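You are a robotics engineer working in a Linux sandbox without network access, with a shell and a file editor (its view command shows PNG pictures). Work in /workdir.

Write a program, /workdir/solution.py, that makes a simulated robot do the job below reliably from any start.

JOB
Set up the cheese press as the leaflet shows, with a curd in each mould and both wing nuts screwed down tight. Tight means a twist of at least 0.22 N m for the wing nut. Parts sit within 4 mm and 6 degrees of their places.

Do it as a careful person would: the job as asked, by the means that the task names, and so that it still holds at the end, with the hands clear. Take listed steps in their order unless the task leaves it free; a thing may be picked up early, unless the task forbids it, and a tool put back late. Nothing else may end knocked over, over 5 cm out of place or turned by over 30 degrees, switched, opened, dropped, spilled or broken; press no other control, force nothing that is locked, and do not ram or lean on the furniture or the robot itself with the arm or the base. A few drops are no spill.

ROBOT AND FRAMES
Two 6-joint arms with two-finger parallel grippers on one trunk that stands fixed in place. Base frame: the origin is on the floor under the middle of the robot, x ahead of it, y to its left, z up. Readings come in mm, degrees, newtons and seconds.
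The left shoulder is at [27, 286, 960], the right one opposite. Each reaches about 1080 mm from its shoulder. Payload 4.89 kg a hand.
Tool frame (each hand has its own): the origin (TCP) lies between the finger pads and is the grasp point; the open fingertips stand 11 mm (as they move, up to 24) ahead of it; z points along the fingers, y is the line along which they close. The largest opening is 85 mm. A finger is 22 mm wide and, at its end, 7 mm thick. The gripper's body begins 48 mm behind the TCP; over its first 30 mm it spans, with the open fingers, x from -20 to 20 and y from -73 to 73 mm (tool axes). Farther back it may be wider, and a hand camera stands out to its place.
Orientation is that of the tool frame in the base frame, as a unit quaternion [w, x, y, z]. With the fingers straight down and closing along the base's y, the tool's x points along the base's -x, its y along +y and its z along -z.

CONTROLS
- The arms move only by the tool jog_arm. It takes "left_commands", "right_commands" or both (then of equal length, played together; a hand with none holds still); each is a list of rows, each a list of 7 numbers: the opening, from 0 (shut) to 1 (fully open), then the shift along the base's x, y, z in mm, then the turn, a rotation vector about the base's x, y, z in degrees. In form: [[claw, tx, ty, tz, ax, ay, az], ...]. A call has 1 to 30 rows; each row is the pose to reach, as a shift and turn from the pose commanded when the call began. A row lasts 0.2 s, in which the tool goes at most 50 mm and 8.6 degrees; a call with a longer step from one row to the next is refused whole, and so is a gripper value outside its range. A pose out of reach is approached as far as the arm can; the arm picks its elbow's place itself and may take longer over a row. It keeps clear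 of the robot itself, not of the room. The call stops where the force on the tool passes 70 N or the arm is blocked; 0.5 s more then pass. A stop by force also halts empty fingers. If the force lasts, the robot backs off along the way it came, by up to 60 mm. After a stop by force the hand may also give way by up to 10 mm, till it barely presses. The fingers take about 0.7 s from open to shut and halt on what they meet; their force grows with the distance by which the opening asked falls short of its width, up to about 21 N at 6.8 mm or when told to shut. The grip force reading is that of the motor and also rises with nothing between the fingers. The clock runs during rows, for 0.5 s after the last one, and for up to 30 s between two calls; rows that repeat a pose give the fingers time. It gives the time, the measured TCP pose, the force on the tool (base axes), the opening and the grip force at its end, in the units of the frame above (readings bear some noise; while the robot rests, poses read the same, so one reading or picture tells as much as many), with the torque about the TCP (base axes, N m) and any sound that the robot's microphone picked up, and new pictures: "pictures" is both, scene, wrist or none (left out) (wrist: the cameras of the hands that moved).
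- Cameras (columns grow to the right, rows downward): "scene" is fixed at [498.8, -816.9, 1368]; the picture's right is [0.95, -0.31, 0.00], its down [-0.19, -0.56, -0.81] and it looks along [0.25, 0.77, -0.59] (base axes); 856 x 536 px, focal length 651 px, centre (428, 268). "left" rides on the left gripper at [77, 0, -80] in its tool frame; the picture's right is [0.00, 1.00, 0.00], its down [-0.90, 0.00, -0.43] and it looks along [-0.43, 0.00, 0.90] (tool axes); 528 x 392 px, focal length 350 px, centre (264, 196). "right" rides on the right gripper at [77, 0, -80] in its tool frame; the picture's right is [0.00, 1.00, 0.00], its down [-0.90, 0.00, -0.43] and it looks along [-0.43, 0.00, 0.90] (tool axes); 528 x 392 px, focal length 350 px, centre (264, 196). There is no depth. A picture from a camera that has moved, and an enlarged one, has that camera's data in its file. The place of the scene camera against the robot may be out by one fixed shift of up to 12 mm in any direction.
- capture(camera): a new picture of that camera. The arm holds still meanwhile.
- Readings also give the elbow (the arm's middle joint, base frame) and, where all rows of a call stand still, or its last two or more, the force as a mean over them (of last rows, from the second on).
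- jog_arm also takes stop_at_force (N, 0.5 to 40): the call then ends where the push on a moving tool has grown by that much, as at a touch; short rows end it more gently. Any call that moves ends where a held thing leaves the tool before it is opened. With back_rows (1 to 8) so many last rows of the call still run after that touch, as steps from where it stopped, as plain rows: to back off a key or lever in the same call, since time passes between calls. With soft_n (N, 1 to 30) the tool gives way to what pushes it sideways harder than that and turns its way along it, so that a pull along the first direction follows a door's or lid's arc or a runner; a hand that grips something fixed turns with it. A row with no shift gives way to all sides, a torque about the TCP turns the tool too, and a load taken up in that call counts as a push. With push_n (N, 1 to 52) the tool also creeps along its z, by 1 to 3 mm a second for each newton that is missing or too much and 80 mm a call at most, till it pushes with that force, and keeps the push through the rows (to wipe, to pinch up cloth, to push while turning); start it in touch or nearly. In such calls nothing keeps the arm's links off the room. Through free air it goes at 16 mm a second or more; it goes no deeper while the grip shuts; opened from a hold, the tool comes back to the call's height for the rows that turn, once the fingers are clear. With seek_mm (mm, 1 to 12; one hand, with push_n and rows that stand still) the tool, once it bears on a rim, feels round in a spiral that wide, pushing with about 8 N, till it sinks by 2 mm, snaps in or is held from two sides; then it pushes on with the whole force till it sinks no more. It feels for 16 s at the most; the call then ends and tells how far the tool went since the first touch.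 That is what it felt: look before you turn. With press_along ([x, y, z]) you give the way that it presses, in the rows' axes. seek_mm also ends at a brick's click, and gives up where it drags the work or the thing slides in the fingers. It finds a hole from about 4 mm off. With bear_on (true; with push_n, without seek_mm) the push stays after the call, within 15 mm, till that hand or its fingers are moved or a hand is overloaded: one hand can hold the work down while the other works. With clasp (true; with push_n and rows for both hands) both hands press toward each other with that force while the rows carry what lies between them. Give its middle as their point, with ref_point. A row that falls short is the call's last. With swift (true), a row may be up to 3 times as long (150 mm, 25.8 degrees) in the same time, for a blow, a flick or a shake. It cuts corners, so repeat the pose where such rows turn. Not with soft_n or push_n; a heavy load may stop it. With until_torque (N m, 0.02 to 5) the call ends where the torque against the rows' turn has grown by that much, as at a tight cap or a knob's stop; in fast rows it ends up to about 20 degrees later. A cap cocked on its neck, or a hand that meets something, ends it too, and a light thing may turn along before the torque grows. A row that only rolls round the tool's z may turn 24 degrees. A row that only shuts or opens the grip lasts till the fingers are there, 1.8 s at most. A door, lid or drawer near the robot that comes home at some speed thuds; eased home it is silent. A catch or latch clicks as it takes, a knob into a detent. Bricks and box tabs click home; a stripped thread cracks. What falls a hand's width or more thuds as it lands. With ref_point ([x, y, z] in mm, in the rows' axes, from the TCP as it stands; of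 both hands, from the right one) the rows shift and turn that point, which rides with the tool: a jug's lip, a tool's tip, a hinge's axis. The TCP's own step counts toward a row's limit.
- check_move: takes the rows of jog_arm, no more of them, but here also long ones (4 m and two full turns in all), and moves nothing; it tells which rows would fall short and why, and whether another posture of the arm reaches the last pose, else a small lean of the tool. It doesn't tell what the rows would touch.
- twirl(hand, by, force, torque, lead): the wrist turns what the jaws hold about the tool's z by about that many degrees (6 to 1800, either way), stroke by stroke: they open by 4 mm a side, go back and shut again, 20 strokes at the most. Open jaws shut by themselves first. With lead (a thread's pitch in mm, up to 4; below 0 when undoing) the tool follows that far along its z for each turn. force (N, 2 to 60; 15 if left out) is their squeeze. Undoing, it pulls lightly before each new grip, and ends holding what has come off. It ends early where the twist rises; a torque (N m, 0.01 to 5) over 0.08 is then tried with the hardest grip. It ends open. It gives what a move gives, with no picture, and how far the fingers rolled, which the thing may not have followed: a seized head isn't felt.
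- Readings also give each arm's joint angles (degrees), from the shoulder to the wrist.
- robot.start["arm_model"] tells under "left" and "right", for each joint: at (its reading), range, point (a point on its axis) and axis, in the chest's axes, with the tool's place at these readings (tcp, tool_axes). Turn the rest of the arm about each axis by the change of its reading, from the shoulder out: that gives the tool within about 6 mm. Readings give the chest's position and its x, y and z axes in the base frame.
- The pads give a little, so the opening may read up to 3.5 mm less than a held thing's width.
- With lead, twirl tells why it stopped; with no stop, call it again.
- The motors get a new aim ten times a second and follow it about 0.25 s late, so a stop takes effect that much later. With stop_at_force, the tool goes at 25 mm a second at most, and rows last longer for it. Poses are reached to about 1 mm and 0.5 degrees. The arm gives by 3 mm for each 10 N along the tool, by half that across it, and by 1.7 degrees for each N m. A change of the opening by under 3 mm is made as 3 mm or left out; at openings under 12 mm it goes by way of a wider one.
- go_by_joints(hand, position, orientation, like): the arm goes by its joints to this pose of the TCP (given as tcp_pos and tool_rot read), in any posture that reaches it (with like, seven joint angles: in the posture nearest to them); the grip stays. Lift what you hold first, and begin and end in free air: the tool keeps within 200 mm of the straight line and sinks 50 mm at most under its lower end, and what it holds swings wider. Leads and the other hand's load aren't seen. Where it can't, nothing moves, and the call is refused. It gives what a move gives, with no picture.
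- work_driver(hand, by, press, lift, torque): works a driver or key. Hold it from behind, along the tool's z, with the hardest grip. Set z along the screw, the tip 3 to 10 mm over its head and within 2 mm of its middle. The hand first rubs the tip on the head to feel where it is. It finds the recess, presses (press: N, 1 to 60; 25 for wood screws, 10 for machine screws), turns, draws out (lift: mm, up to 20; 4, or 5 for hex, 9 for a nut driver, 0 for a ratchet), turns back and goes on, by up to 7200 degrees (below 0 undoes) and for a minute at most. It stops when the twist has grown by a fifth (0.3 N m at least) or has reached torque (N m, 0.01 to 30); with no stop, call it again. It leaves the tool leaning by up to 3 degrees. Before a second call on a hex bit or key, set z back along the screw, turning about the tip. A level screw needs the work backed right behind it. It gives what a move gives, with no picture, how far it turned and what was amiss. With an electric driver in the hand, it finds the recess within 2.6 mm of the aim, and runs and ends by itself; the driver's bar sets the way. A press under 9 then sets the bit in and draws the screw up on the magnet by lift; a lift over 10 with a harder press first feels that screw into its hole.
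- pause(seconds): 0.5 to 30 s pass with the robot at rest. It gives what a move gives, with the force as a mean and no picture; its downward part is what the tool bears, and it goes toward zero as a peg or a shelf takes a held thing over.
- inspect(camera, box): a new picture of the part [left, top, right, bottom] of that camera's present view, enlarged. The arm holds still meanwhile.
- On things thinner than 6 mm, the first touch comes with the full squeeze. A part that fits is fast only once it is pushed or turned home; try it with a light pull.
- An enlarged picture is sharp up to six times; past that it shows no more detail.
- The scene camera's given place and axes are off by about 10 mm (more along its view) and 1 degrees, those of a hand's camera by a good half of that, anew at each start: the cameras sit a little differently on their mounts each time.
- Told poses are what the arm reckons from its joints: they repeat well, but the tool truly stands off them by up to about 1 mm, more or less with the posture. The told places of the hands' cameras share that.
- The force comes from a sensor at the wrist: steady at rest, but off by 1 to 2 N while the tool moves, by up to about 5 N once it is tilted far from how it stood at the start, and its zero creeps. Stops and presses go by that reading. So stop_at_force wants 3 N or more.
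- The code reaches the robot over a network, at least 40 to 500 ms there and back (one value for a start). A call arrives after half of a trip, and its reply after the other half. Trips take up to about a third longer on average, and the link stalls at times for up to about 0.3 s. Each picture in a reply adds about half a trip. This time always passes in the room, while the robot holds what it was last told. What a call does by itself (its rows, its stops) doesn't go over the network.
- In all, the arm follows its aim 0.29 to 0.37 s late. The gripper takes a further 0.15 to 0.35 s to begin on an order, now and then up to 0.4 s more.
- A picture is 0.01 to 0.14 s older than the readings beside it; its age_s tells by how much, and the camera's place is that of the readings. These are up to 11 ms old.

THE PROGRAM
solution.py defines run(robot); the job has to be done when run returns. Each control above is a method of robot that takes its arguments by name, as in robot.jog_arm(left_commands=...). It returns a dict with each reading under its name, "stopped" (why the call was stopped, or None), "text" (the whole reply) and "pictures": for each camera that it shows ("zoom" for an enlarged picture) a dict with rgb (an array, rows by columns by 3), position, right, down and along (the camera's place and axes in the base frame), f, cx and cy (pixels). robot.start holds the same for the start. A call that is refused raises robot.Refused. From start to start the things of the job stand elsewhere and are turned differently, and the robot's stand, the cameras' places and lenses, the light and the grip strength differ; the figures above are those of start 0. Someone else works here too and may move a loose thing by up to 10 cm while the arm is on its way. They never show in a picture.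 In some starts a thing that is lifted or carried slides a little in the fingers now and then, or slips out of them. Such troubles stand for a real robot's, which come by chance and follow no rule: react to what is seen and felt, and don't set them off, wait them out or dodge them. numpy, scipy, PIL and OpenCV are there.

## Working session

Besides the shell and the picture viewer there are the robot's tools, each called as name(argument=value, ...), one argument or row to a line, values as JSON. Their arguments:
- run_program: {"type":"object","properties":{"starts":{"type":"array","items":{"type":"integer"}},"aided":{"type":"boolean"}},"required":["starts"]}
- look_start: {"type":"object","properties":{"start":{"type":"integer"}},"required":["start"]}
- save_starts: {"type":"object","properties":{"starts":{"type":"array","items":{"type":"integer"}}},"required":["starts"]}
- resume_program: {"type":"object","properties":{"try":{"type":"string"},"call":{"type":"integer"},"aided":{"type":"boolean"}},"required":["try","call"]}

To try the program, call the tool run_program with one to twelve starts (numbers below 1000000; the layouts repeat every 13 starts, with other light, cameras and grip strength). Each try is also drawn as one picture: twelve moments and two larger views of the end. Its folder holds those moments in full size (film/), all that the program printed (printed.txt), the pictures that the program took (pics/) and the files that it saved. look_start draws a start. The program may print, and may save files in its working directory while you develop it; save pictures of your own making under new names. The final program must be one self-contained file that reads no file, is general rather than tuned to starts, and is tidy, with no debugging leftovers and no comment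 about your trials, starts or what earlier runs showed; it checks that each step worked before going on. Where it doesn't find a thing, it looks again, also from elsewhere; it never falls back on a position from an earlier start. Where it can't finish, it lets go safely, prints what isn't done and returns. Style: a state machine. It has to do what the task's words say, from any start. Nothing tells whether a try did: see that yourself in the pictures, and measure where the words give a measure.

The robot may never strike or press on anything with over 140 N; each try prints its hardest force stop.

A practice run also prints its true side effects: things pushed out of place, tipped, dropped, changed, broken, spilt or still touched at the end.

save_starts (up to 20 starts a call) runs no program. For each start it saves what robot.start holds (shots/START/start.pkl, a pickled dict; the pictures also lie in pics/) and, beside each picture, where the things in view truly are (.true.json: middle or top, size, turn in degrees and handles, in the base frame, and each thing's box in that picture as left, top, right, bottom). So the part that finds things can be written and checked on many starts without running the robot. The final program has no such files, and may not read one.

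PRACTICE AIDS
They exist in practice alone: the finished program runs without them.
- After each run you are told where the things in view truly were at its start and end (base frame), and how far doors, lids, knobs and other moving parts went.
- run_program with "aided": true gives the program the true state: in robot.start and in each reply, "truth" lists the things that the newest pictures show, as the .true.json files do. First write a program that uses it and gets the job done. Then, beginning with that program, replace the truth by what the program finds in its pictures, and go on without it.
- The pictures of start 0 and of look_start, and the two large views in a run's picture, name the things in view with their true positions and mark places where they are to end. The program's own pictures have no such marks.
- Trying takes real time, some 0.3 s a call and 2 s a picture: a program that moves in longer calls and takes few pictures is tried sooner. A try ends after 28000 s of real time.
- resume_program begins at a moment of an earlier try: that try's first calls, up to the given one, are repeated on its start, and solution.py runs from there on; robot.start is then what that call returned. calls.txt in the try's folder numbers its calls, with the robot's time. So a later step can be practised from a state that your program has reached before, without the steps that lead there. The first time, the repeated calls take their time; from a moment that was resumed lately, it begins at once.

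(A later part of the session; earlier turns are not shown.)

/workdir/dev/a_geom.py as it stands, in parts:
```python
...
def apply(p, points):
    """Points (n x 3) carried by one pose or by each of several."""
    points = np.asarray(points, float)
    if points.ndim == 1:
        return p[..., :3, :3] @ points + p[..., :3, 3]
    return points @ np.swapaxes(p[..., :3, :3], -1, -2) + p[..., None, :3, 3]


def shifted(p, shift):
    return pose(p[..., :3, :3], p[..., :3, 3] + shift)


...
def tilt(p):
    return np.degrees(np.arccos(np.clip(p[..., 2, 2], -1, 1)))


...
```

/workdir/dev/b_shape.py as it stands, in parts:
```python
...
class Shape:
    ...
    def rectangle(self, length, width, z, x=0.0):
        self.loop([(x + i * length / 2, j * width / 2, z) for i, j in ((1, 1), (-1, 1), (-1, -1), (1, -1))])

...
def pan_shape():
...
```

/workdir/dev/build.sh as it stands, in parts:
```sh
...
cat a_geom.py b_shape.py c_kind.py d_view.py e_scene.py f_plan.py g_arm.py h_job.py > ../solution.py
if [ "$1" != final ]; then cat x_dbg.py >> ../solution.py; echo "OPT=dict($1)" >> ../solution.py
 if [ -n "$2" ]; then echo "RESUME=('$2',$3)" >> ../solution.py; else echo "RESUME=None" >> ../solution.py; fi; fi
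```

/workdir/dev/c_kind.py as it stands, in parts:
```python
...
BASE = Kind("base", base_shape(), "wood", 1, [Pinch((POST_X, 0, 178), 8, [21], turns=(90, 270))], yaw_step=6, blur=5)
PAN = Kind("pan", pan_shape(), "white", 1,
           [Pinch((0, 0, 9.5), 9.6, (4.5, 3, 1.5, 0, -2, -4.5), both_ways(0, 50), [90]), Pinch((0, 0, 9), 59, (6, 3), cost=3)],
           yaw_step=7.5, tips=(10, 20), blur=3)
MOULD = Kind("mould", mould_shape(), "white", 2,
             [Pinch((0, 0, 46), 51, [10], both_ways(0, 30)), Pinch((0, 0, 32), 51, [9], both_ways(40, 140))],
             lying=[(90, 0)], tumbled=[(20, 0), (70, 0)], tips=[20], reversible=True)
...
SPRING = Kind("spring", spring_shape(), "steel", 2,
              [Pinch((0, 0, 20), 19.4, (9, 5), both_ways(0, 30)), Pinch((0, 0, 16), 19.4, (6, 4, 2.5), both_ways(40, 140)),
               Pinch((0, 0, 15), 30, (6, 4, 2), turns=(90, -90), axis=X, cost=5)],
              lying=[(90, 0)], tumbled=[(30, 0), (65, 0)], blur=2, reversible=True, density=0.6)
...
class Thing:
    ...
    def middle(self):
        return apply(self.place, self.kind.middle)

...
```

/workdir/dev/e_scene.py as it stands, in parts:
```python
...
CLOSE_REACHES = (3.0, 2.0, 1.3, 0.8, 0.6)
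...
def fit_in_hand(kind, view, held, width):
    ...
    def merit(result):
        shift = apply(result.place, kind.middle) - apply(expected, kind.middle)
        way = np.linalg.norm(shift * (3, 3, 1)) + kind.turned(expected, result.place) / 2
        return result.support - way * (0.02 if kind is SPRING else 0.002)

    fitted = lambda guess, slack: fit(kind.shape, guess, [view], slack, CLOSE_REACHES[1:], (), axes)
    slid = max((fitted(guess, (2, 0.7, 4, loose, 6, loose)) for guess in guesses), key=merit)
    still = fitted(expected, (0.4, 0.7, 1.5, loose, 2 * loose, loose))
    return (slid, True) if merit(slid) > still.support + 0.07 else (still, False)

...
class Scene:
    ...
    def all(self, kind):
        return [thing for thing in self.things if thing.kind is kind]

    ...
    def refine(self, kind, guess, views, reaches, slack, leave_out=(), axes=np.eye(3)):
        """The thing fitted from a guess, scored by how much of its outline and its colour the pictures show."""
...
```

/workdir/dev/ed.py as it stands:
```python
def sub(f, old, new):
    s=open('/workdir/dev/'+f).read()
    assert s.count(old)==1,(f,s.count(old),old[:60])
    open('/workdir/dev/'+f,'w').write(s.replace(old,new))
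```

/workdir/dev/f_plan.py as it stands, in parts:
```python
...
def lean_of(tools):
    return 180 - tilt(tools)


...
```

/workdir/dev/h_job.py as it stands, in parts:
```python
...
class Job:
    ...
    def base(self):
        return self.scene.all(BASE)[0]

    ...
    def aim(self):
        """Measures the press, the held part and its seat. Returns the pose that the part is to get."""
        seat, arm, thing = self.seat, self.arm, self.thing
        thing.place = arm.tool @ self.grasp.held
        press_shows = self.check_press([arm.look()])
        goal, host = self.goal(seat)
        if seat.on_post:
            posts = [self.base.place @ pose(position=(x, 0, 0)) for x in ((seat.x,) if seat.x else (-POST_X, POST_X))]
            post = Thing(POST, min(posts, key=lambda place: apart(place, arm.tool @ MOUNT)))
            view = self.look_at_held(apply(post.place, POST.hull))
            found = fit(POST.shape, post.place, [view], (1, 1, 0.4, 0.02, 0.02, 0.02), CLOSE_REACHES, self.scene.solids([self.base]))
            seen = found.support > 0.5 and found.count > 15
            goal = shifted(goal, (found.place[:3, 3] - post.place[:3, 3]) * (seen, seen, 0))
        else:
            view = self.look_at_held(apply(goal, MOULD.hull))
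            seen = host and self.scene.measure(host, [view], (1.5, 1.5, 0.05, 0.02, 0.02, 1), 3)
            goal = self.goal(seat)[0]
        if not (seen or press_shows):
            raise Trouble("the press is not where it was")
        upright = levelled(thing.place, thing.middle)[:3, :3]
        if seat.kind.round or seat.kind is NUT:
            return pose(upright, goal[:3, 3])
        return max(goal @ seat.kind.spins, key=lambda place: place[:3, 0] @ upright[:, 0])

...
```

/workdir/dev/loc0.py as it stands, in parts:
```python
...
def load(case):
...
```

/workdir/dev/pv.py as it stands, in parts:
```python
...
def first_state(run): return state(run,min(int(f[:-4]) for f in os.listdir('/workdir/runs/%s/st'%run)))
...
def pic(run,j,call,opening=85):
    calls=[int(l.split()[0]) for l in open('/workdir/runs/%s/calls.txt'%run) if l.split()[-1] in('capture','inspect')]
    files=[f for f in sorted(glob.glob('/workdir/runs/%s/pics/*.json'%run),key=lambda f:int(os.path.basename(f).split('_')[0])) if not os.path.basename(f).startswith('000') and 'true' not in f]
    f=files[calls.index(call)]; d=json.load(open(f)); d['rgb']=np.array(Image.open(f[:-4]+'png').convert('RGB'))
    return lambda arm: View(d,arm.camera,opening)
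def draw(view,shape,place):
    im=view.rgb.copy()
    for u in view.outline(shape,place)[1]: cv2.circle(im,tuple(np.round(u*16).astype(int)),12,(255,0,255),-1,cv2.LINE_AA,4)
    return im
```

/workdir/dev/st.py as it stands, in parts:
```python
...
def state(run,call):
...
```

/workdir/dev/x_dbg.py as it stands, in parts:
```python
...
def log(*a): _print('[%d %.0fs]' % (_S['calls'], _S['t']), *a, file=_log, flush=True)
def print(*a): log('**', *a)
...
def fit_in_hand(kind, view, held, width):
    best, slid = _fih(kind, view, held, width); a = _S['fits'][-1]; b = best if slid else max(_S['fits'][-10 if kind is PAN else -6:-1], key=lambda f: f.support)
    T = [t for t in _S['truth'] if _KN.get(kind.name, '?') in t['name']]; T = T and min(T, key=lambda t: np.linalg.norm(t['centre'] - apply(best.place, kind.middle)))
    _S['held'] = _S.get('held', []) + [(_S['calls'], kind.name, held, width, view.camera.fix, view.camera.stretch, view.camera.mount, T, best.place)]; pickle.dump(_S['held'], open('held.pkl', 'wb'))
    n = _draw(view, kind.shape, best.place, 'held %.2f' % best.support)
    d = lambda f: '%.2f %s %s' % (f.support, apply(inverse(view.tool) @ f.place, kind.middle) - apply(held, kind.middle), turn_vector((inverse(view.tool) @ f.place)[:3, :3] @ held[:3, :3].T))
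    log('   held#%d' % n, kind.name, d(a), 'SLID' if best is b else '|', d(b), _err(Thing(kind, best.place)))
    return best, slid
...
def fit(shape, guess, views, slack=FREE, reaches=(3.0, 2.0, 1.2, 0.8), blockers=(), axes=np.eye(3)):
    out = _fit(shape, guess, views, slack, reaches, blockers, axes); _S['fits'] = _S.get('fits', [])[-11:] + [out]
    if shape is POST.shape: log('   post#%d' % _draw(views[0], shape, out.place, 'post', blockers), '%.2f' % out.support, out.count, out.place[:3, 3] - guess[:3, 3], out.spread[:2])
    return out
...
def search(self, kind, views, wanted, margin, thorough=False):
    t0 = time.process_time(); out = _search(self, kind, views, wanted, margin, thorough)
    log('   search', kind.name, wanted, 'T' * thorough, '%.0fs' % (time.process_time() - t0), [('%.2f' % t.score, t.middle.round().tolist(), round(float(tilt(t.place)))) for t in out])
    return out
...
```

View /tmp/m.png

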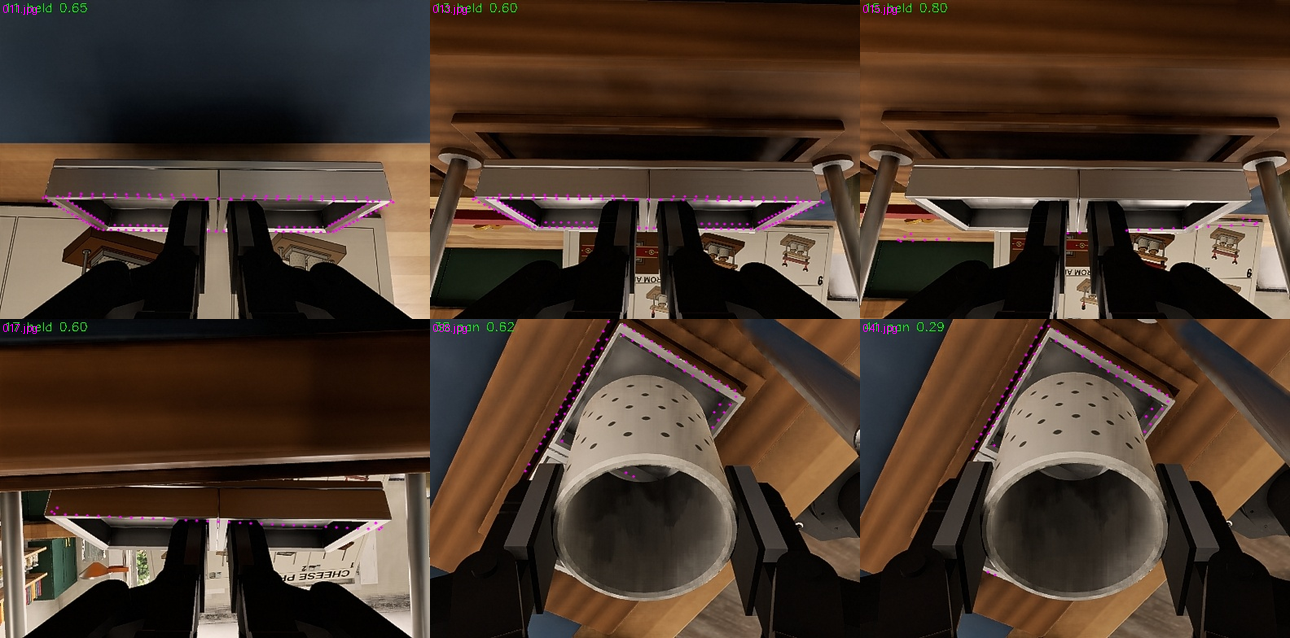

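```bash
cd /workdir/dev; cat b_shape.py c_kind.py
```

```text
# ---------------------------------------------------------------- shapes

class Solid:
    """A box given by its middle and half sizes or, with a bore (which may be 0), a tube about its own z."""

    def __init__(self, place, half, bore=None):
        self.place, self.half, self.bore, self.round = place, np.array(half, float), bore, bore is not None
        self.back = inverse(place)

    def moved(self, by):
        return Solid(by @ self.place, self.half, self.bore)

    def distance(self, points):
        p = points @ self.back[:3, :3].T + self.back[:3, 3]
        if self.round:
            gaps = np.hypot(p[..., 0], p[..., 1]) - self.half[0], np.abs(p[..., 2]) - self.half[2]
        else:
            gaps = [np.abs(p[..., k]) - self.half[k] for k in range(3)]
        return np.sqrt(sum(np.maximum(g, 0) ** 2 for g in gaps)) + np.minimum(np.maximum.reduce(gaps), 0)

    def surface(self, spacing):
        """Points spread over the surface."""
        ticks = [np.linspace(-h, h, 1 + int(np.ceil(2 * h / spacing))) for h in self.half]
        if self.round:
            rim = self.half[0] * bearing(np.linspace(0, 360, 4 * len(ticks[0]), endpoint=False))
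            points = np.vstack([rim + z * Z for z in ticks[2]] + [0.5 * rim[::2] + z * Z for z in ticks[2][[0, -1]]])
        else:
            points = grid(*ticks)
            points = points[np.any(np.abs(points) > self.half - 1e-6, axis=1)]
        return apply(self.place, points)

    def hides(self, points, eye, grow):
        """Whether the solid, grown by so much, stands between each point and the eye."""
        half = np.maximum(self.half + grow, 0.01)
        origin = apply(self.back, eye)
        ray = apply(self.back, points) - origin
        ray[np.abs(ray) < 1e-9] = 1e-9
        first, last = (-half - origin) / ray, (half - origin) / ray
        first, last = np.minimum(first, last), np.maximum(first, last)
        if self.round:
            a, b = ray[:, 0] ** 2 + ray[:, 1] ** 2, ray[:, :2] @ origin[:2]
            root = np.sqrt(np.maximum(b * b - a * (origin[:2] @ origin[:2] - half[0] ** 2), 0))
            first[:, :2], last[:, :2] = ((-b - root) / a)[:, None], ((-b + root) / a)[:, None]
        first, last = np.maximum(first.max(1), 0), np.minimum(last.min(1), 1)
        if not self.bore:
            return first < last
        widest = np.maximum(*(np.hypot(*(origin[:2] + t[:, None] * ray[:, :2]).T) for t in (first, last)))
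        return (first < last) & (widest > self.bore - grow)


def block(x, y, z):
    """A box from its three spans."""
    spans = np.sort(np.array([x, y, z], float), axis=1)
    return Solid(pose(position=spans.mean(1)), (spans[:, 1] - spans[:, 0]) / 2)


def rod(radius, low, high, x=0.0, bore=0.0):
    return Solid(pose(position=(x, 0, (low + high) / 2)), (radius, radius, (high - low) / 2), bore)


class Shape:
    """The edges and solids of a thing. Its origin is the middle of its foot, z up, x along its length."""

    def __init__(self, spacing):
        self.spacing, self.solids, self.barrels = spacing, [], []
        self.points, self.tangents, self.facing, self.skin, self.skin_facing = np.zeros((5, 0, 3))

    def add(self, points, tangents, facing=(0, 0, 0)):
        """Edge points. With facing, they count only when seen from that side."""
        self.points = np.vstack([self.points, points])
        self.tangents = np.vstack([self.tangents, np.broadcast_to(tangents, points.shape)])
        self.facing = np.vstack([self.facing, np.broadcast_to(facing, points.shape)])

    def paint(self, points, facing):
        """Points on the surface where the thing's colour is looked for."""
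        points = np.array(points, float)
        self.skin = np.vstack([self.skin, points])
        self.skin_facing = np.vstack([self.skin_facing, np.broadcast_to(facing, points.shape)])

    def paint_barrel(self, radius, heights):
        out = bearing(np.arange(0.0, 360, 20))
        for z in heights:
            self.paint(radius * out + z * Z, out)

    def paint_disc(self, radius, z, facing, count=8):
        self.paint(radius * bearing(np.arange(count) * 360 / count) + z * Z, facing)

    def paint_grid(self, xs, ys, z, facing):
        self.paint([(x, y, z) for x in xs for y in ys], facing)

    def steps(self, length, least=2):
        count = max(least, int(round(length / self.spacing)))
        return (np.arange(count) + 0.5) / count

    def line(self, a, b, facing=(0, 0, 0)):
        a, b = np.array(a, float), np.array(b, float)
        self.add(a + self.steps(np.linalg.norm(b - a))[:, None] * (b - a), unit(b - a), facing)

    def loop(self, corners):
        for a, b in zip(corners, np.roll(corners, 1, axis=0)):
            self.line(a, b)

    def rectangle(self, length, width, z, x=0.0):
        self.loop([(x + i * length / 2, j * width / 2, z) for i, j in ((1, 1), (-1, 1), (-1, -1), (1, -1))])

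    def ring(self, radius, z, x=0.0, facing=(0, 0, 0)):
        angles = 360 * self.steps(2 * np.pi * radius, 16)
        self.add(radius * bearing(angles) + (x, 0, z), bearing(angles + 90), facing)

    def barrel(self, radius, low, high, x=0.0, bore=0.0):
        """A cylinder whose flanks show as edges."""
        self.solids.append(rod(radius, low, high, x, bore))
        self.barrels.append((radius, x, low + (high - low) * self.steps(high - low)))

    def slab(self, length, width, low, high):
        self.solids.append(block((-length / 2, length / 2), (-width / 2, width / 2), (low, high)))
        self.rectangle(length, width, high)
        self.rectangle(length, width, low)

    def outline(self, eye):
        """Points on the edges that face the eye, with their tangents, all in the shape's frame."""
        front = np.sum(self.facing * (eye - self.points), axis=1) >= 0
        points, tangents = [self.points[front]], [self.tangents[front]]
        for radius, x, heights in self.barrels:
            to_eye = eye - (x, 0, 0)
            spread = np.degrees(np.arccos(min(1.0, radius / max(np.hypot(*to_eye[:2]), 1e-6))))
            for side in (-spread, spread) if spread > 35 else ():
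                points.append(radius * bearing(heading(to_eye) + side) + (x, 0, 0) + heights[:, None] * Z)
                tangents.append(np.tile(Z, (len(heights), 1)))
        points, tangents = np.vstack(points), np.vstack(tangents)
        seen = ~hidden(points, eye, self.solids, -0.25)
        return points[seen], tangents[seen]


def hidden(points, eye, solids, grow):
    out = np.zeros(len(points), bool)
    if len(points):
        middle = points.mean(0)
        sight, spread = unit(middle - eye), np.linalg.norm(points - middle, axis=1).max()
        for solid in solids:
            offset = solid.place[:3, 3] - eye
            if np.linalg.norm(offset - (offset @ sight) * sight) < np.linalg.norm(solid.half) + spread + grow:
                out |= solid.hides(points, eye, grow)
    return out


# ---------------------------------------------------------------- the things of the job

POST_X, POST_TOP, BASE_TOP = 90.0, 194.0, 30.0
POCKET_X, PAN_FLOOR, WING_SPAN = 31.5, 3.0, 42.0
BOARD_THICKNESS, RAIL_HEIGHT = 12.0, 9.0
BOARD_HALF = np.array([370.0, 150.0])
BASE_HALF = np.array([115.0, 65.0])


def base_shape():
    s = Shape(6)
    s.slab(229.5, 129.5, 2, 26.8)
    s.rectangle(143.4, 75.4, 33.1)
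    s.rectangle(131.4, 64.3, 33.1)
    for x in (-POST_X, POST_X):
        s.ring(9.15, 31.4, x)
        s.ring(3.05, POST_TOP, x)
        s.barrel(3.7, 34, 146, x)
        s.barrel(4.1, 146, POST_TOP - 1, x)
    s.paint_grid(np.linspace(-105, 105, 8), (-55, -45, 45, 55), BASE_TOP, Z)
    return s


def post_shape():
    """The upper end of a post, its origin under it at the foot of the base."""
    s = Shape(1.5)
    s.ring(3.05, POST_TOP)
    s.barrel(4.1, 150, POST_TOP - 1)
    return s


def board_shape():
    s = Shape(12)
    s.solids += [block((x - 5, x + 5), (-15, 135), (BOARD_THICKNESS, BOARD_THICKNESS + RAIL_HEIGHT)) for x in (200, 310)]
    for k in (-1, 1):
        s.line((-355, k * 149.6, 11.4), (355, k * 149.6, 11.4))
        s.line((k * 369.6, -135, 11.4), (k * 369.6, 135, 11.4))
    return s


def leaflet_shape():
    s = Shape(12)
    s.loop([(-210, -96, 2), (210, -96, 2), (210, 27, 264), (-210, 27, 264)])
    s.solids.append(Solid(pose(turn(-25 * X), (0, -31, 132)), (210, 3, 147)))
    s.paint([(x, -96 + 0.47 * z, z) for x in np.linspace(-204, 204, 12) for z in (6, 40, 90, 140)], -Y + 0.47 * Z)
    return s


def pan_shape():
    s = Shape(4)
    s.rectangle(125.2, 58.9, 16.2)
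    s.solids += [block((-62.5, 62.5), (-29.5, 29.5), (0, PAN_FLOOR)), block((-4.5, 4.5), (-29.5, 29.5), (0, 14))]
    for k in (-1, 1):
        for x in (4.8, 58.6):
            s.line((k * x, -24, 14.2), (k * x, 24, 14.2))
        for y in (-26.7, 26.7):
            s.line((k * 7, y, 14.2), (k * 56, y, 14.2))
        s.solids += [block((-62.5, 62.5), (k * 27, k * 29.5), (0, 14)), block((k * 59, k * 62.5), (-29.5, 29.5), (0, 14))]
    s.paint_grid((-50, -32, -14, 14, 32, 50), (-16, 0, 16), 8, Z)
    return s


def mould_shape():
    s = Shape(3)
    s.barrel(25.5, 0, 57, bore=22.2)
    s.ring(25.5, 0)
    s.ring(25.5, 57.4)
    s.ring(22.2, 57.2, facing=Z)
    s.ring(22.2, 0, facing=-Z)
    s.paint_barrel(25, (12, 24, 36, 48))
    s.paint_disc(24, 57.5, Z, 16)
    return s


def curd_shape():
    s = Shape(3)
    s.barrel(21, 3, 45)
    s.solids.append(rod(18, 0, 48))
    for z, outer in ((3, 0), (45, 48)):
        s.ring(21, z)
        s.ring(18, outer)
    s.paint_barrel(20, (10, 24, 38))
    s.paint_disc(12, 48, Z)
    s.paint_disc(12, 0, -Z)
    return s


def follower_shape():
    s = Shape(2.5)
    s.barrel(21.5, 1, 12.2)
    s.barrel(11, 12.2, 37.2)
    s.ring(21.5, 1)
    s.ring(21.5, 12.2)
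    s.ring(11, 37.2)
    s.paint_disc(17, 13, Z, 12)
    s.paint_disc(7, 38, Z, 6)
    s.paint_disc(14, 0, -Z)
    s.paint_barrel(10.5, (27,))
    return s


def spring_shape():
    s = Shape(2)
    s.barrel(9.6, 1.5, 28.5)
    s.ring(9.6, 1.5)
    s.ring(9.6, 28.5)
    s.ring(6.9, 28.7, facing=Z)
    s.ring(6.9, 1.3, facing=-Z)
    s.paint_barrel(8.5, (5, 12, 18, 25))
    s.paint_disc(8, 29, Z)
    return s


def bar_shape(width, thickness):
    s = Shape(4)
    s.slab(216, width, 0, thickness)
    s.solids = [block((-108, 108), (-width / 2, width / 2), (0, thickness - 2))]
    for x in (-POST_X, POST_X):
        s.ring(4.7, thickness - 2, x)
    s.paint_grid(np.linspace(-75, 75, 9), (-width / 4, width / 4), thickness, Z)
    s.paint_grid((-102, 102), (-width / 4, width / 4), thickness, Z)
    return s


def nut_shape():
    s = Shape(1.6)
    s.barrel(9.3, 0, 11)
    s.ring(9.4, 0)
    s.ring(9.2, 11.1)
    s.ring(4.2, 12, facing=Z)
    s.ring(5.2, 0, facing=-Z)
    wing = [(9.5, 3.2), (15.9, 6.0), (20.9, 16.0), (19.9, 23.8), (13.0, 23.8), (7.5, 13.0)]
    for k in (-1, 1):
        s.solids.append(Solid(pose(turn(k * 25 * Y), (k * 14.5, 0, 14.4)), (4.0, 1.7, 8.5)))
        for side in (-1, 1):
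            corners = [(k * x, side * 1.7, z) for x, z in wing]
            for a, b in zip(corners, corners[1:]):
                s.line(a, b, side * Y + 0.12 * Z)
            s.paint([(k * x, side * 1.7, z) for x, z in ((13, 8), (12, 13), (17, 14), (15, 18), (17, 21))], side * Y)
    s.paint_barrel(8.5, (6,))
    s.paint(7.3 * bearing(np.arange(0.0, 360, 30)) + 11 * Z, Z)
    return s


def pad_shape():
    """The crisp edges of the open fingers, in the tool frame."""
    s = Shape(1.5)
    for k in (-1, 1):
        s.line((11.2, k * 44.05, -24), (11.2, k * 44.05, 6))
        s.line((11.2, k * 49.2, -24), (11.2, k * 49.2, 2))
        s.line((11.2, k * 44.6, -26.5), (11.2, k * 48.8, -26.5))
        s.line((10.1, k * 43.6, 9), (10.1, k * 48.8, 9))
        s.line((6, k * 42.6, 10.95), (-6, k * 42.6, 10.95))
        s.line((-10.65, k * 42.6, 5), (-10.65, k * 42.6, -20))
    return s


def pad_tip(opening):
    """How far the fingertips stand ahead of the TCP."""
    return np.sqrt(57.5 ** 2 - (37 - (85 - min(opening, 85)) / 2) ** 2) - 33.0


def finger_solids(opening):
    """What of the gripper can hide things from its own camera, in the tool frame."""
    tip, gap = pad_tip(opening), opening / 2
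    solids = [block((-20, 20), (-70, 70), (-105, -50))]
    for k in (-1, 1):
        solids += [block((-11, 11), (k * gap, k * (gap + 7.5)), (tip - 38, tip)),
                   block((-8, 8), (k * gap, k * (gap + 13)), (tip - 38, tip - 7)),
                   block((-16, 16), (k * gap, k * (gap + 30)), (tip - 64, tip - 39))]
    return solids


def hand_balls(opening, width=None):
    """Balls (x, y, z, radius with a margin) that cover the hand in the tool frame, down to where its tips shut on width."""
    tip, gap, side = pad_tip(opening if width is None else width), opening / 2, 44 + opening / 8
    finger = [(x, gap + 3.75, tip - z, 4.5) for x in (-7.3, -2.4, 2.4, 7.3) for z in (3.75, 10, 17, 25, 34)]
    finger += [(x, gap + y, tip, 0.8) for x in (-11, 11) for y in (0, 7.5)]
    finger += [(x, gap + 8, tip - z, 7) for x in (-3, 3) for z in (13, 23, 33)]
    finger += [(x, gap + y, tip - 50, 15) for x in (-5, 5) for y in (8, 20)]
    finger += [(0, y, z, 25) for y in (side / 3, side * 2 / 3, side) for z in (-68, -90)]
    body = [(0, 0, -68, 23)] + [(0, 0, z, 44) for z in (-130, -160, -195)]
    body += [(x, 0, z, 20) for x, z in ((80, -90), (96, -97), (92, -108), (70, -112), (52, -124), (-47, -100), (-47, -116))]
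    return np.array(finger + [(x, -y, z, r) for x, y, z, r in finger] + body, float)


def swept_hand(opening):
    """The same with the space between the fingers filled, as they may open or shut on the way."""
    between = grid([0], np.linspace(-opening / 2, opening / 2, 7), [pad_tip(0) - 10, pad_tip(0) - 30])
    return np.vstack([hand_balls(opening), np.c_[between, np.full(len(between), 11.0)]])


class Pinch:
    """A place where a thing can be gripped: the point between the pads, the width there, how far the fingertips may
    pass that point, the leans about the closing line, and the ways of that line as turns from the thing's y."""

    def __init__(self, point, width, depths, leans=(0,), turns=(0,), axis=Z, cost=0.0):
        self.point, self.width = np.array(point, float), width
        options = grid(depths, leans, turns)
        rotations = turn(options[:, 2:] * axis) @ turn(options[:, 1:2] * Y) @ DOWN
        self.tools = pose(rotations, self.point - (pad_tip(width) - options[:, :1]) * rotations[:, :, 2])
        self.costs = cost + (max(depths) - options[:, 0]) / 3


def both_ways(low, high):
    leans = np.arange(low, high + 1, 10.0)
    return np.unique(np.r_[leans, -leans])


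class Kind:
    """What is known of one sort of thing: its looks, where it can be gripped, and the ways it comes to rest. The
    common ones (lying) and the rare ones (tumbled) are pairs of a tilt and a roll about its own axis. Density is the
    share of its skin that shows its colour, where the ground shines through."""

    def __init__(self, name, shape, colour, count=1, pinches=(), yaw_step=None, lying=(), tumbled=(), tips=(),
                 blur=2.5, reversible=False, density=1.0):
        self.name, self.shape, self.colour, self.count, self.pinches = name, shape, colour, count, pinches
        self.yaw_step, self.lying, self.tumbled, self.tips = yaw_step, list(lying), list(tumbled), tips
        self.blur, self.reversible, self.density = blur, reversible, density
        self.round = yaw_step is None
        self.spins = pose(turn(np.arange(0.0, 360, 15 if self.round else 180)[:, None] * Z))
        self.surface = np.vstack([solid.surface(max(5.0, solid.half.max() / 12)) for solid in shape.solids])
        convex = ConvexHull(self.surface)
        self.hull, self.faces = self.surface[convex.vertices], np.unique(convex.equations.round(4), axis=0)
        self.height = shape.points[:, 2].max()
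        self.middle = np.array([0, 0, self.height / 2])
        self.radius = np.linalg.norm(shape.points[:, :2], axis=1).max()
        self.bar = name.endswith("bar")

    def turned(self, a, b):
        """The angle between two poses, as far as it shows."""
        vector = shortest_turn(a[:3, 2], b[:3, 2]) if self.round else turn_vector(b[:3, :3] @ a[:3, :3].T)
        return np.linalg.norm(vector)

    def rests(self, outward, thorough):
        """The turns in which it may be found; at the board's edge it may also be tipped outward."""
        yaws = np.zeros(1) if self.round else np.arange(0.0, 180, self.yaw_step)
        upright = turn(yaws[:, None] * Z)
        out = [upright] + [turn(tip * np.cross(Z, side)) @ upright for tip in self.tips for side in outward]
        headings = turn(np.arange(0.0, 360, 15)[:, None] * Z)
        out += [headings @ turn(lean * X) @ turn(roll * Z) for lean, roll in self.lying + thorough * self.tumbled]
        return np.concatenate(out)

    def balls(self, place):
        """Small balls that cover it at a place."""
        points = self.surface[np.unique(np.round(self.surface / max(8.0, self.radius / 9)), axis=0, return_index=True)[1]]
        return np.c_[apply(place, points), np.full(len(points), 2.0)]


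PADS = pad_shape()
BOARD = Kind("board", board_shape(), "blue", yaw_step=2)
LEAFLET = Kind("leaflet", leaflet_shape(), "white", yaw_step=2, blur=5)
POST = Kind("post", post_shape(), "steel")
BASE = Kind("base", base_shape(), "wood", 1, [Pinch((POST_X, 0, 178), 8, [21], turns=(90, 270))], yaw_step=6, blur=5)
PAN = Kind("pan", pan_shape(), "white", 1,
           [Pinch((0, 0, 9.5), 9.6, (4.5, 3, 1.5, 0, -2, -4.5), both_ways(0, 50), [90]), Pinch((0, 0, 9), 59, (6, 3), cost=3)],
           yaw_step=7.5, tips=(10, 20), blur=3)
MOULD = Kind("mould", mould_shape(), "white", 2,
             [Pinch((0, 0, 46), 51, [10], both_ways(0, 30)), Pinch((0, 0, 32), 51, [9], both_ways(40, 140))],
             lying=[(90, 0)], tumbled=[(20, 0), (70, 0)], tips=[20], reversible=True)
CURD = Kind("curd", curd_shape(), "cream", 2,
            [Pinch((0, 0, 41), 42, [7], both_ways(0, 20)), Pinch((0, 0, 26), 42, [8], both_ways(30, 140))],
            lying=[(90, 0)], tumbled=[(20, 0), (70, 0)], tips=[20], reversible=True)
FOLLOWER = Kind("follower", follower_shape(), "wood", 2,
                [Pinch((0, 0, 29), 22, (9, 6), both_ways(0, 90)), Pinch((0, 0, 6.5), 43, (5, 3), both_ways(50, 180), cost=2)],
                tumbled=[(20, 0), (45, 0), (90, 0), (113, 0), (180, 0)], tips=(18, 30), blur=2)
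WOODEN_BAR = Kind("wooden bar", bar_shape(36, 14), "pale wood", 1, [Pinch((-24, 0, 7), 36, (7, 4))], yaw_step=5, blur=4)
SPRING = Kind("spring", spring_shape(), "steel", 2,
              [Pinch((0, 0, 20), 19.4, (9, 5), both_ways(0, 30)), Pinch((0, 0, 16), 19.4, (6, 4, 2.5), both_ways(40, 140)),
               Pinch((0, 0, 15), 30, (6, 4, 2), turns=(90, -90), axis=X, cost=5)],
              lying=[(90, 0)], tumbled=[(30, 0), (65, 0)], blur=2, reversible=True, density=0.6)
RED_BAR = Kind("red bar", bar_shape(26, 12), "red", 1, [Pinch((-24, 0, 6), 26, (7, 4))], yaw_step=5, blur=4)
NUT = Kind("wing nut", nut_shape(), "brass", 2,
           [Pinch((0, 0, 18), WING_SPAN, (10, 6, 3.5), both_ways(0, 50), [90]),
            Pinch((0, 0, 7), 18.6, (4.5, 2), both_ways(0, 50), cost=2)]
           + [Pinch((11 * k, 0, 12), 24, depths, k * leans, (90, -90), X, cost) for k in (-1, 1) for depths, leans, cost
              in (((5.5, 4), np.zeros(1), 2), ((5.5, 4), both_ways(10, 50), 4), ((9, 7), np.r_[60:81:10], 5))],
           yaw_step=15, lying=[(90, 0), (90, -22), (90, 22), (120, 0)], blur=2,
           tumbled=[(lean, roll) for lean in (65, 85, 105) for roll in (-50, -25, 0, 25, 50)] + [(180, 0)])
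PARTS = (RED_BAR, WOODEN_BAR, PAN, MOULD, CURD, NUT, SPRING, FOLLOWER)


class Thing:
    """One thing of the job and where it was last seen."""

    def __init__(self, kind, place, score=1.0, support=1.0):
        self.kind, self.place, self.score, self.support = kind, place, score, support

    @property
    def middle(self):
        return apply(self.place, self.kind.middle)

    def solids(self):
        return [solid.moved(self.place) for solid in self.kind.shape.solids]

    def covers(self, points):
        """Whether points lie over or under a thing that takes up that part of the table."""
        if self.kind is BASE:
            return np.zeros(len(points), bool)
        outline = ConvexHull(apply(self.place, self.kind.hull)[:, :2]).equations
        return np.all(points[:, :2] @ outline[:, :2].T + outline[:, 2] < 2, axis=1)

    def encloses(self, points):
        """Whether points lie in the thing's body; that of the base is its slab."""
        if self.kind is BASE:
            return self.solids()[0].distance(points) < 0
        return np.all(apply(inverse(self.place), points) @ self.kind.faces[:, :3].T + self.kind.faces[:, 3] < 0, axis=1)
```

```bash
cd /workdir/runs; python3 - <<'E'
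import glob,re,numpy as np
rows=[]
for f in sorted(glob.glob('02[5-9]_*/log.txt')+glob.glob('03*_*/log.txt')):
    L=open(f).read().split('\n')
    for a,b in zip(L,L[1:]):
        if 'held#' in a and 'fit#' in b and 'ERR' in b and b.split(']')[0]==a.split(']')[0]:
            m=re.search(r'fit#(\d+) (\w+) ([\d.]+)/([\d.]+) moved \[(.*?)\].*ERR \[(.*?)\]',b)
            if not m: continue
            mv=np.array(m[5].split(),float)[:2]; er=np.array(m[6].split(),float)[:2]
            h=re.search(r'held#\d+ (\w+)',a)[1]
            rows.append((f[:11],int(m[1]),h,m[2],float(m[3]),float(m[4]),np.linalg.norm(mv),np.linalg.norm(er),np.linalg.norm(er-mv)))
for h in ('mould','curd','follower'):
    R=[r for r in rows if r[2]==h]
    print(h,len(R),'used',sum(r[4]>.42 for r in R),'err after',np.percentile([r[7] for r in R if r[4]>.42],[50,90,100]).round(1),'before',np.percentile([r[8] for r in R if r[4]>.42],[50,90,100]).round(1))
    for r in R:
        if r[7]>1.7 or r[8]>1.9: print('  ',r[0],r[1],r[3],r[4],r[5],'moved %.1f after %.1f before %.1f'%r[6:])
E
grep -h 'stuck' 02[5-9]_*/log.txt 03*/log.txt | sed 's/.*The //; s/ stuck.*//' | sort | uniq -c; grep -c 'stuck' 02[5-9]_*/log.txt 03*/log.txt | grep -v ':0'
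```

```text
mould 120 used 117 err after [0.8 1.8 4. ] before [0.9 1.8 2.9]
   026_start29 57 pan 0.67 0.94 moved 1.2 after 1.5 before 2.3
   026_start34 47 pan 0.66 0.76 moved 3.6 after 2.9 before 1.0
   026_start34 58 pan 0.62 0.69 moved 4.1 after 1.9 before 2.9
   026_start34 64 pan 0.61 0.67 moved 1.1 after 2.0 before 1.0
   026_start34 67 pan 0.6 0.66 moved 0.2 after 2.1 before 2.1
   026_start34 70 pan 0.59 0.66 moved 0.1 after 1.9 before 2.0
   026_start34 96 pan 0.7 0.76 moved 0.9 after 2.5 before 1.7
   026_start34 99 pan 0.71 0.77 moved 0.1 after 2.4 before 2.3
   026_start34 134 pan 0.72 0.8 moved 1.5 after 1.3 before 2.0
   026_start34 212 pan 0.61 0.67 moved 0.1 after 1.8 before 1.6
   026_start34 218 pan 0.62 0.68 moved 0.4 after 2.1 before 1.7
   026_start34 221 pan 0.7 0.77 moved 0.1 after 2.2 before 2.0
   026_start34 247 pan 0.61 0.87 moved 0.2 after 1.9 before 1.7
   026_start34 261 pan 0.7 0.86 moved 3.5 after 1.3 before 2.5
   029_start48 28 pan 0.53 0.75 moved 0.1 after 1.9 before 1.9
   032_start45 38 pan 0.62 0.87 moved 3.6 after 4.0 before 0.4
   032_start45 41 pan 0.29 0.86 moved 0.3 after 2.6 before 2.3
   032_start45 44 pan 0.39 0.83 moved 0.4 after 2.8 before 2.4
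   032_start45 47 pan 0.0 0.85 moved 0.4 after 2.7 before 2.3
curd 54 used 54 err after [0.6 1.1 1.6] before [0.6 1.3 3. ]
   026_start29 65 mould 0.74 0.76 moved 1.1 after 1.6 before 2.4
   029_start38 67 mould 0.65 0.78 moved 1.1 after 1.0 before 2.1
   029_start48 66 mould 0.62 0.66 moved 2.5 after 0.9 before 3.0
   032_start41 43 mould 0.8 0.84 moved 1.0 after 1.5 before 1.9
   032_start48 62 mould 0.72 0.74 moved 1.3 after 1.1 before 2.1
follower 62 used 61 err after [0.6 1.4 3. ] before [0.7 1.8 2.8]
   026_start29 81 mould 0.76 0.86 moved 0.8 after 1.7 before 1.4
   029_start41 60 mould 0.06 0.21 moved 0.9 after 1.8 before 0.9
   029_start41 78 mould 0.57 0.62 moved 0.1 after 2.0 before 2.1
   029_start41 81 mould 0.55 0.59 moved 0.3 after 1.8 before 2.1
   029_start41 84 mould 0.47 0.57 moved 0.4 after 2.7 before 2.3
   029_start41 87 mould 0.59 0.64 moved 0.2 after 2.7 before 2.6
   029_start41 90 mould 0.58 0.62 moved 0.2 after 3.0 before 2.8
   029_start48 84 mould 0.63 0.65 moved 1.8 after 0.2 before 2.0
      7 follower
     66 mould
     22 pan
      1 red bar
      9 wing nut
026_start29/log.txt:8
026_start34/log.txt:65
026_start37/log.txt:10
029_start41/log.txt:8
029_start42/log.txt:1
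029_start48/log.txt:9
032_start45/log.txt:4
```

```bash
cd /workdir/dev; cat st.py pv.py; cat ../runs/032_start45/calls.txt | sed -n 66,76p | cut -c1-150; ls ../runs/032_start45/pics | head -5
```

```text
import sys,time,pickle
exec(''.join(open('/workdir/dev/'+f).read() for f in('a_geom.py','b_shape.py','c_kind.py','d_view.py','e_scene.py','f_plan.py','g_arm.py','h_job.py')))
np.set_printoptions(precision=1, suppress=True, linewidth=200)
def state(run,call):
    class U(pickle.Unpickler):
        def persistent_load(s, k): return globals()[k]
    done = {}
    def back(o):
        if isinstance(o, (list, tuple)): return type(o)(back(x) for x in o)
        if isinstance(o, dict) and '__cls' in o:
            if id(o) not in done:
                done[id(o)] = x = object.__new__(globals()[o['__cls']]); x.__dict__.update({k: back(v) for k, v in o.items() if k != '__cls'})
            return done[id(o)]
        return o
    Camera.stretch=0.0; Camera.mount=MOUNT
    return back(U(open('/workdir/runs/%s/st/%d.pkl' % (run,call), 'rb')).load())
def show(j):
    b=j.scene.board.place; print('board',b[:3,3],heading(b[:3,0]))
    for t in j.scene.things: print('  %-11s'%t.kind.name,t.middle,'on board',apply(inverse(b),t.middle),'z axis',(100*t.place[:3,2]).round(),'x',(100*t.place[:3,0]).round(),'P' if t in j.placed() else '')
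exec(open('/workdir/dev/st.py').read())
import json,glob,os
from PIL import Image
def views_of(run,j,a,b):
    out=[]
    for f in sorted(glob.glob('/workdir/runs/%s/pics/*.json'%run)):
        n,name=os.path.basename(f)[:-5].split('_')
        if not a<=int(n)<=b or name=='scene' or 'true' in f: continue
        d=json.load(open(f)); d['rgb']=np.array(Image.open(f[:-4]+'png').convert('RGB'))
        arm=j.arms[0] if name=='left' else j.arms[1] if name=='right' else None
        if arm is None: arm=j.arms[int(d['position'][1]<0)] if 'camera' not in d else j.arms[d['camera']=='right']
        out.append(View(d,arm.camera,85))
    return out
def first_state(run): return state(run,min(int(f[:-4]) for f in os.listdir('/workdir/runs/%s/st'%run)))
def survey_views(run,j):
    out=[]
    for f in sorted(glob.glob('/workdir/runs/%s/pics/*.json'%run)):
        n,name=os.path.basename(f)[:-5].split('_')
        if int(n)==0 or name=='scene': continue
        if name=='zoom' or len(out)==16: break
        d=json.load(open(f)); d['rgb']=np.array(Image.open(f[:-4]+'png').convert('RGB'))
        out.append(View(d,j.arms[name=='right'].camera,85.3))
    return out
def pic(run,j,call,opening=85):
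    calls=[int(l.split()[0]) for l in open('/workdir/runs/%s/calls.txt'%run) if l.split()[-1] in('capture','inspect')]
    files=[f for f in sorted(glob.glob('/workdir/runs/%s/pics/*.json'%run),key=lambda f:int(os.path.basename(f).split('_')[0])) if not os.path.basename(f).startswith('000') and 'true' not in f]
    f=files[calls.index(call)]; d=json.load(open(f)); d['rgb']=np.array(Image.open(f[:-4]+'png').convert('RGB'))
    return lambda arm: View(d,arm.camera,opening)
def draw(view,shape,place):
    im=view.rgb.copy()
    for u in view.outline(shape,place)[1]: cv2.circle(im,tuple(np.round(u*16).astype(int)),12,(255,0,255),-1,cv2.LINE_AA,4)
    return im
66 178.6 s jog_arm
67 180.1 s jog_arm
68 182.4 s jog_arm
69 182.8 s inspect
70 190.3 s jog_arm
71 193.7 s jog_arm
72 194.0 s capture
73 194.6 s inspect
74 196.2 s jog_arm
75 198.4 s jog_arm
76 199.9 s jog_arm
000_left.json
000_left.png
000_right.json
000_right.png
000_scene.json
```

```bash
cd /workdir/dev; cat > t10.py <<'E'
exec(open('pv.py').read())
run='032_start45'; j=state(run,141); H=pickle.load(open('../runs/%s/held.pkl'%run,'rb'))
pan=j.seats[0].thing; arm=j.arms[0]
h=[x for x in H if x[0]==156][0]
v=pic(run,j,156,50.9)(arm)
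mould=min(j.scene.all(MOULD),key=lambda t:abs(t.middle[1]-148)); mould.place=h[-1]
pan.place=shifted(pan.place,np.array([.7,-.5,0]))
slack=(1.5,1.5,.05,.02,.02,1)
for d in (0,1,2,3,3.6):
  for reaches in (CLOSE_REACHES,CLOSE_REACHES[1:],CLOSE_REACHES[2:]):
    o=j.scene.refine(PAN,shifted(pan.place,d*X),[v],reaches,slack,[pan]); print(d,len(reaches),o.middle-pan.middle,'%.2f %.2f'%(o.score,o.support))
cv2.imwrite('/tmp/m.png',np.hstack([draw(v,PAN.shape,pan.place)[...,::-1],draw(v,BASE.shape,j.base.place)[...,::-1]]))
E
OMP_NUM_THREADS=1 python3 t10.py
```

```text
0 5 [ 0.2 -0.4  0. ] 0.55 0.88
0 4 [ 0.2 -0.4  0. ] 0.55 0.88
0 3 [ 0.2 -0.4  0. ] 0.55 0.88
1 5 [ 0.3 -0.4  0. ] 0.55 0.88
1 4 [ 0.3 -0.4  0. ] 0.55 0.88
1 3 [ 0.3 -0.4  0. ] 0.55 0.88
2 5 [ 0.4 -0.3  0. ] 0.54 0.87
2 4 [ 0.4 -0.3  0. ] 0.54 0.87
2 3 [ 1.2 -0.4  0. ] 0.61 0.89
3 5 [ 3.8 -0.3  0. ] 0.64 0.90
3 4 [ 3.8 -0.3  0. ] 0.64 0.90
3 3 [ 3.8 -0.3  0. ] 0.64 0.90
3.6 5 [ 3.8 -0.3  0. ] 0.64 0.90
3.6 4 [ 3.8 -0.3  0. ] 0.64 0.90
3.6 3 [ 3.8 -0.3  0. ] 0.64 0.90
```

View /tmp/m.png

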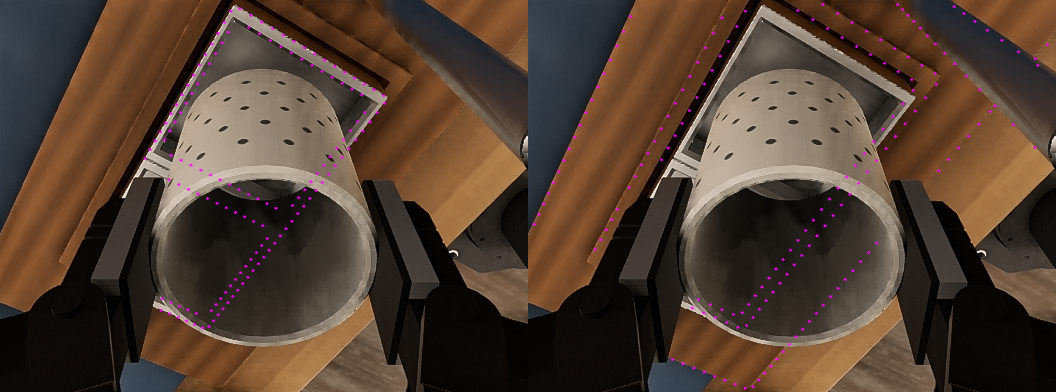

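```bash
cd /workdir/dev; python3 - <<'E'
from ed import sub
sub('h_job.py','(1.5, 1.5, 0.05, 0.02, 0.02, 1), 3)','(1.5, 1.5, 0.05, 0.02, 0.02, 1), 0.8)')
sub('e_scene.py','''        return result.support - way * (0.02 if kind is SPRING else 0.002)

    fitted = lambda guess, slack: fit(kind.shape, guess, [view], slack, CLOSE_REACHES[1:], (), axes)
    slid = max((fitted(guess, (2, 0.7, 4, loose, 6, loose)) for guess in guesses), key=merit)
    still = fitted(expected, (0.4, 0.7, 1.5, loose, 2 * loose, loose))
''','''        return result.support * min(1.0, result.count / (0.6 * still.count + 1)) - way * (0.02 if kind is SPRING else 0.002)

    fitted = lambda guess, slack: fit(kind.shape, guess, [view], slack, CLOSE_REACHES[1:], (), axes)
    still = fitted(expected, (0.4, 0.7, 1.5, loose, 2 * loose, loose))
    slid = max((fitted(guess, (2, 0.7, 4, loose, 6, loose)) for guess in guesses), key=merit)
''')
sub('x_dbg.py',"a = _S['fits'][-1]; b = best if slid else max(_S['fits'][-10 if kind is PAN else -6:-1], key=lambda f: f.support)","k = 9 if kind is PAN else 5; a = _S['fits'][-k - 1]; b = best if slid else max(_S['fits'][-k:], key=lambda f: f.support)")
E
cat > t11.py <<'E'
exec(open('pv.py').read())
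import copy
def variant(zs,half=(125.2,58.9)):
    k=copy.copy(PAN); k.shape=pan_shape()
    for z in zs: k.shape.rectangle(*half,z)
    return k
V=[PAN,variant([0.5]),variant([1.5])]
ims=[]
P0=PAN
for run in sorted(os.path.basename(d) for d in glob.glob('../runs/032_*')):
    j=first_state(run); H=pickle.load(open('../runs/%s/held.pkl'%run,'rb'))
    for call,name,held,width,fix,stretch,mount,T,place in H:
        if name!='pan': continue
        arm=j.arms[0]; arm.camera.fix,arm.camera.stretch,arm.camera.mount=fix,stretch,mount
        v=pic(run,j,call,width)(arm); s='%s %d lean %.0f '%(run,call,lean_of(v.tool))
        for k in V:
            PAN=k; b,sl=fit_in_hand(k,v,held,width)
            s+=' | %.2f %s %s tilt %.0f/%d'%(b.support,'S' if sl else ' ',apply(b.place,P0.middle)-T['centre'],tilt(b.place),T['tilt'])
        print(s)
        if run.endswith('45') and call<85: ims.append(cv2.resize(draw(v,V[1].shape,fit_in_hand(V[1],v,held,width)[0].place),(640,475))[...,::-1])
cv2.imwrite('/tmp/m.png',np.vstack([np.hstack(ims[:2]),np.hstack(ims[2:4])]))
E
OMP_NUM_THREADS=1 python3 t11.py
```

```text
032_start29 64 lean 0  | 0.85   [ 0.4 -0.  -0.4] tilt 0/0 | 0.79   [ 0.5  0.  -0.4] tilt 0/0 | 0.81   [ 0.4  0.  -0.4] tilt 0/0
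032_start29 68 lean 1  | 0.82   [-0.1 -0.1  0.4] tilt 0/0 | 0.84   [-0.  -0.1  0.4] tilt 0/0 | 0.84   [-0.2 -0.1  0.4] tilt 1/0
032_start41 65 lean 4  | 0.90 S [ 0.1 -0.2  0.5] tilt 2/3 | 0.88 S [-0.1 -0.8  0.8] tilt 3/3 | 0.81 S [-0.5 -1.8  0.9] tilt 5/3
032_start41 69 lean 6  | 0.89   [-0.1 -0.5  1.1] tilt 0/0 | 0.90   [-0.2 -0.6  1.1] tilt 0/0 | 0.90   [ 0.  -0.5  1. ] tilt 1/0
032_start44 77 lean 10  | 0.75   [ 0.1  0.2 -0.2] tilt 0/0 | 0.73   [ 0.2  0.3 -0.1] tilt 0/0 | 0.74   [ 0.1  0.2 -0.2] tilt 0/0
032_start44 81 lean 10  | 0.74   [ 0.2 -0.3 -0.5] tilt 0/0 | 0.76   [ 0.3 -0.3 -0.4] tilt 0/0 | 0.79   [ 0.1 -0.3 -0.6] tilt 0/0
032_start45 69 lean 20  | 0.64   [-2.5 -0.5  0.9] tilt 19/19 | 0.68   [-2.6 -0.4  1.3] tilt 20/19 | 0.68   [-2.6 -0.5  0.9] tilt 19/19
032_start45 73 lean 39  | 0.60   [-2.2  0.1 -0.4] tilt 2/0 | 0.69   [-2.1  0.1 -0.1] tilt 3/0 | 0.64   [-2.1  0.1 -0.5] tilt 2/0
032_start45 79 lean 41  | 0.62   [-2.   0.1 -0.2] tilt 0/2 | 0.70   [-1.9  0.2  0.1] tilt 1/2 | 0.64   [-1.9  0.1 -0.3] tilt 0/2
032_start45 82 lean 64  | 0.60 S [  0.1   1.6 -18.8] tilt 17/25 | 0.67 S [ -0.2   0.6 -14.9] tilt 9/25 | 0.68 S [  2.6   1.2 -16.4] tilt 8/25
032_start45 128 lean 5  | 0.83   [-0.3  0.1 -0.7] tilt 5/5 | 0.85   [-0.2  0.1 -0.6] tilt 6/5 | 0.83   [-0.4  0.1 -0.8] tilt 5/5
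032_start45 131 lean 0  | 0.86   [-0.1 -0.2 -0.1] tilt 0/0 | 0.88   [-0.  -0.3 -0. ] tilt 1/0 | 0.86   [-0.2 -0.3 -0.2] tilt 0/0
032_start46 66 lean 0  | 0.89   [-0.6 -0.2 -0.7] tilt 0/0 | 0.84   [-0.6 -0.1 -0.6] tilt 0/0 | 0.87   [-0.6 -0.2 -0.6] tilt 0/0
032_start46 70 lean 0  | 0.91   [ 0.1 -0.4 -1.1] tilt 0/0 | 0.90   [-0.1 -0.5 -1. ] tilt 0/0 | 0.91   [ 0.1 -0.4 -1. ] tilt 0/0
032_start48 67 lean 0  | 0.85   [-0.4 -0.  -0.8] tilt 0/0 | 0.77   [-0.4 -0.  -0.8] tilt 0/0 | 0.81   [-0.4 -0.  -0.8] tilt 0/0
032_start48 71 lean 0  | 0.85   [ 0.3  0.7 -1. ] tilt 0/0 | 0.84   [ 0.3  0.7 -0.9] tilt 0/0 | 0.84   [ 0.4  0.7 -0.9] tilt 0/0
```

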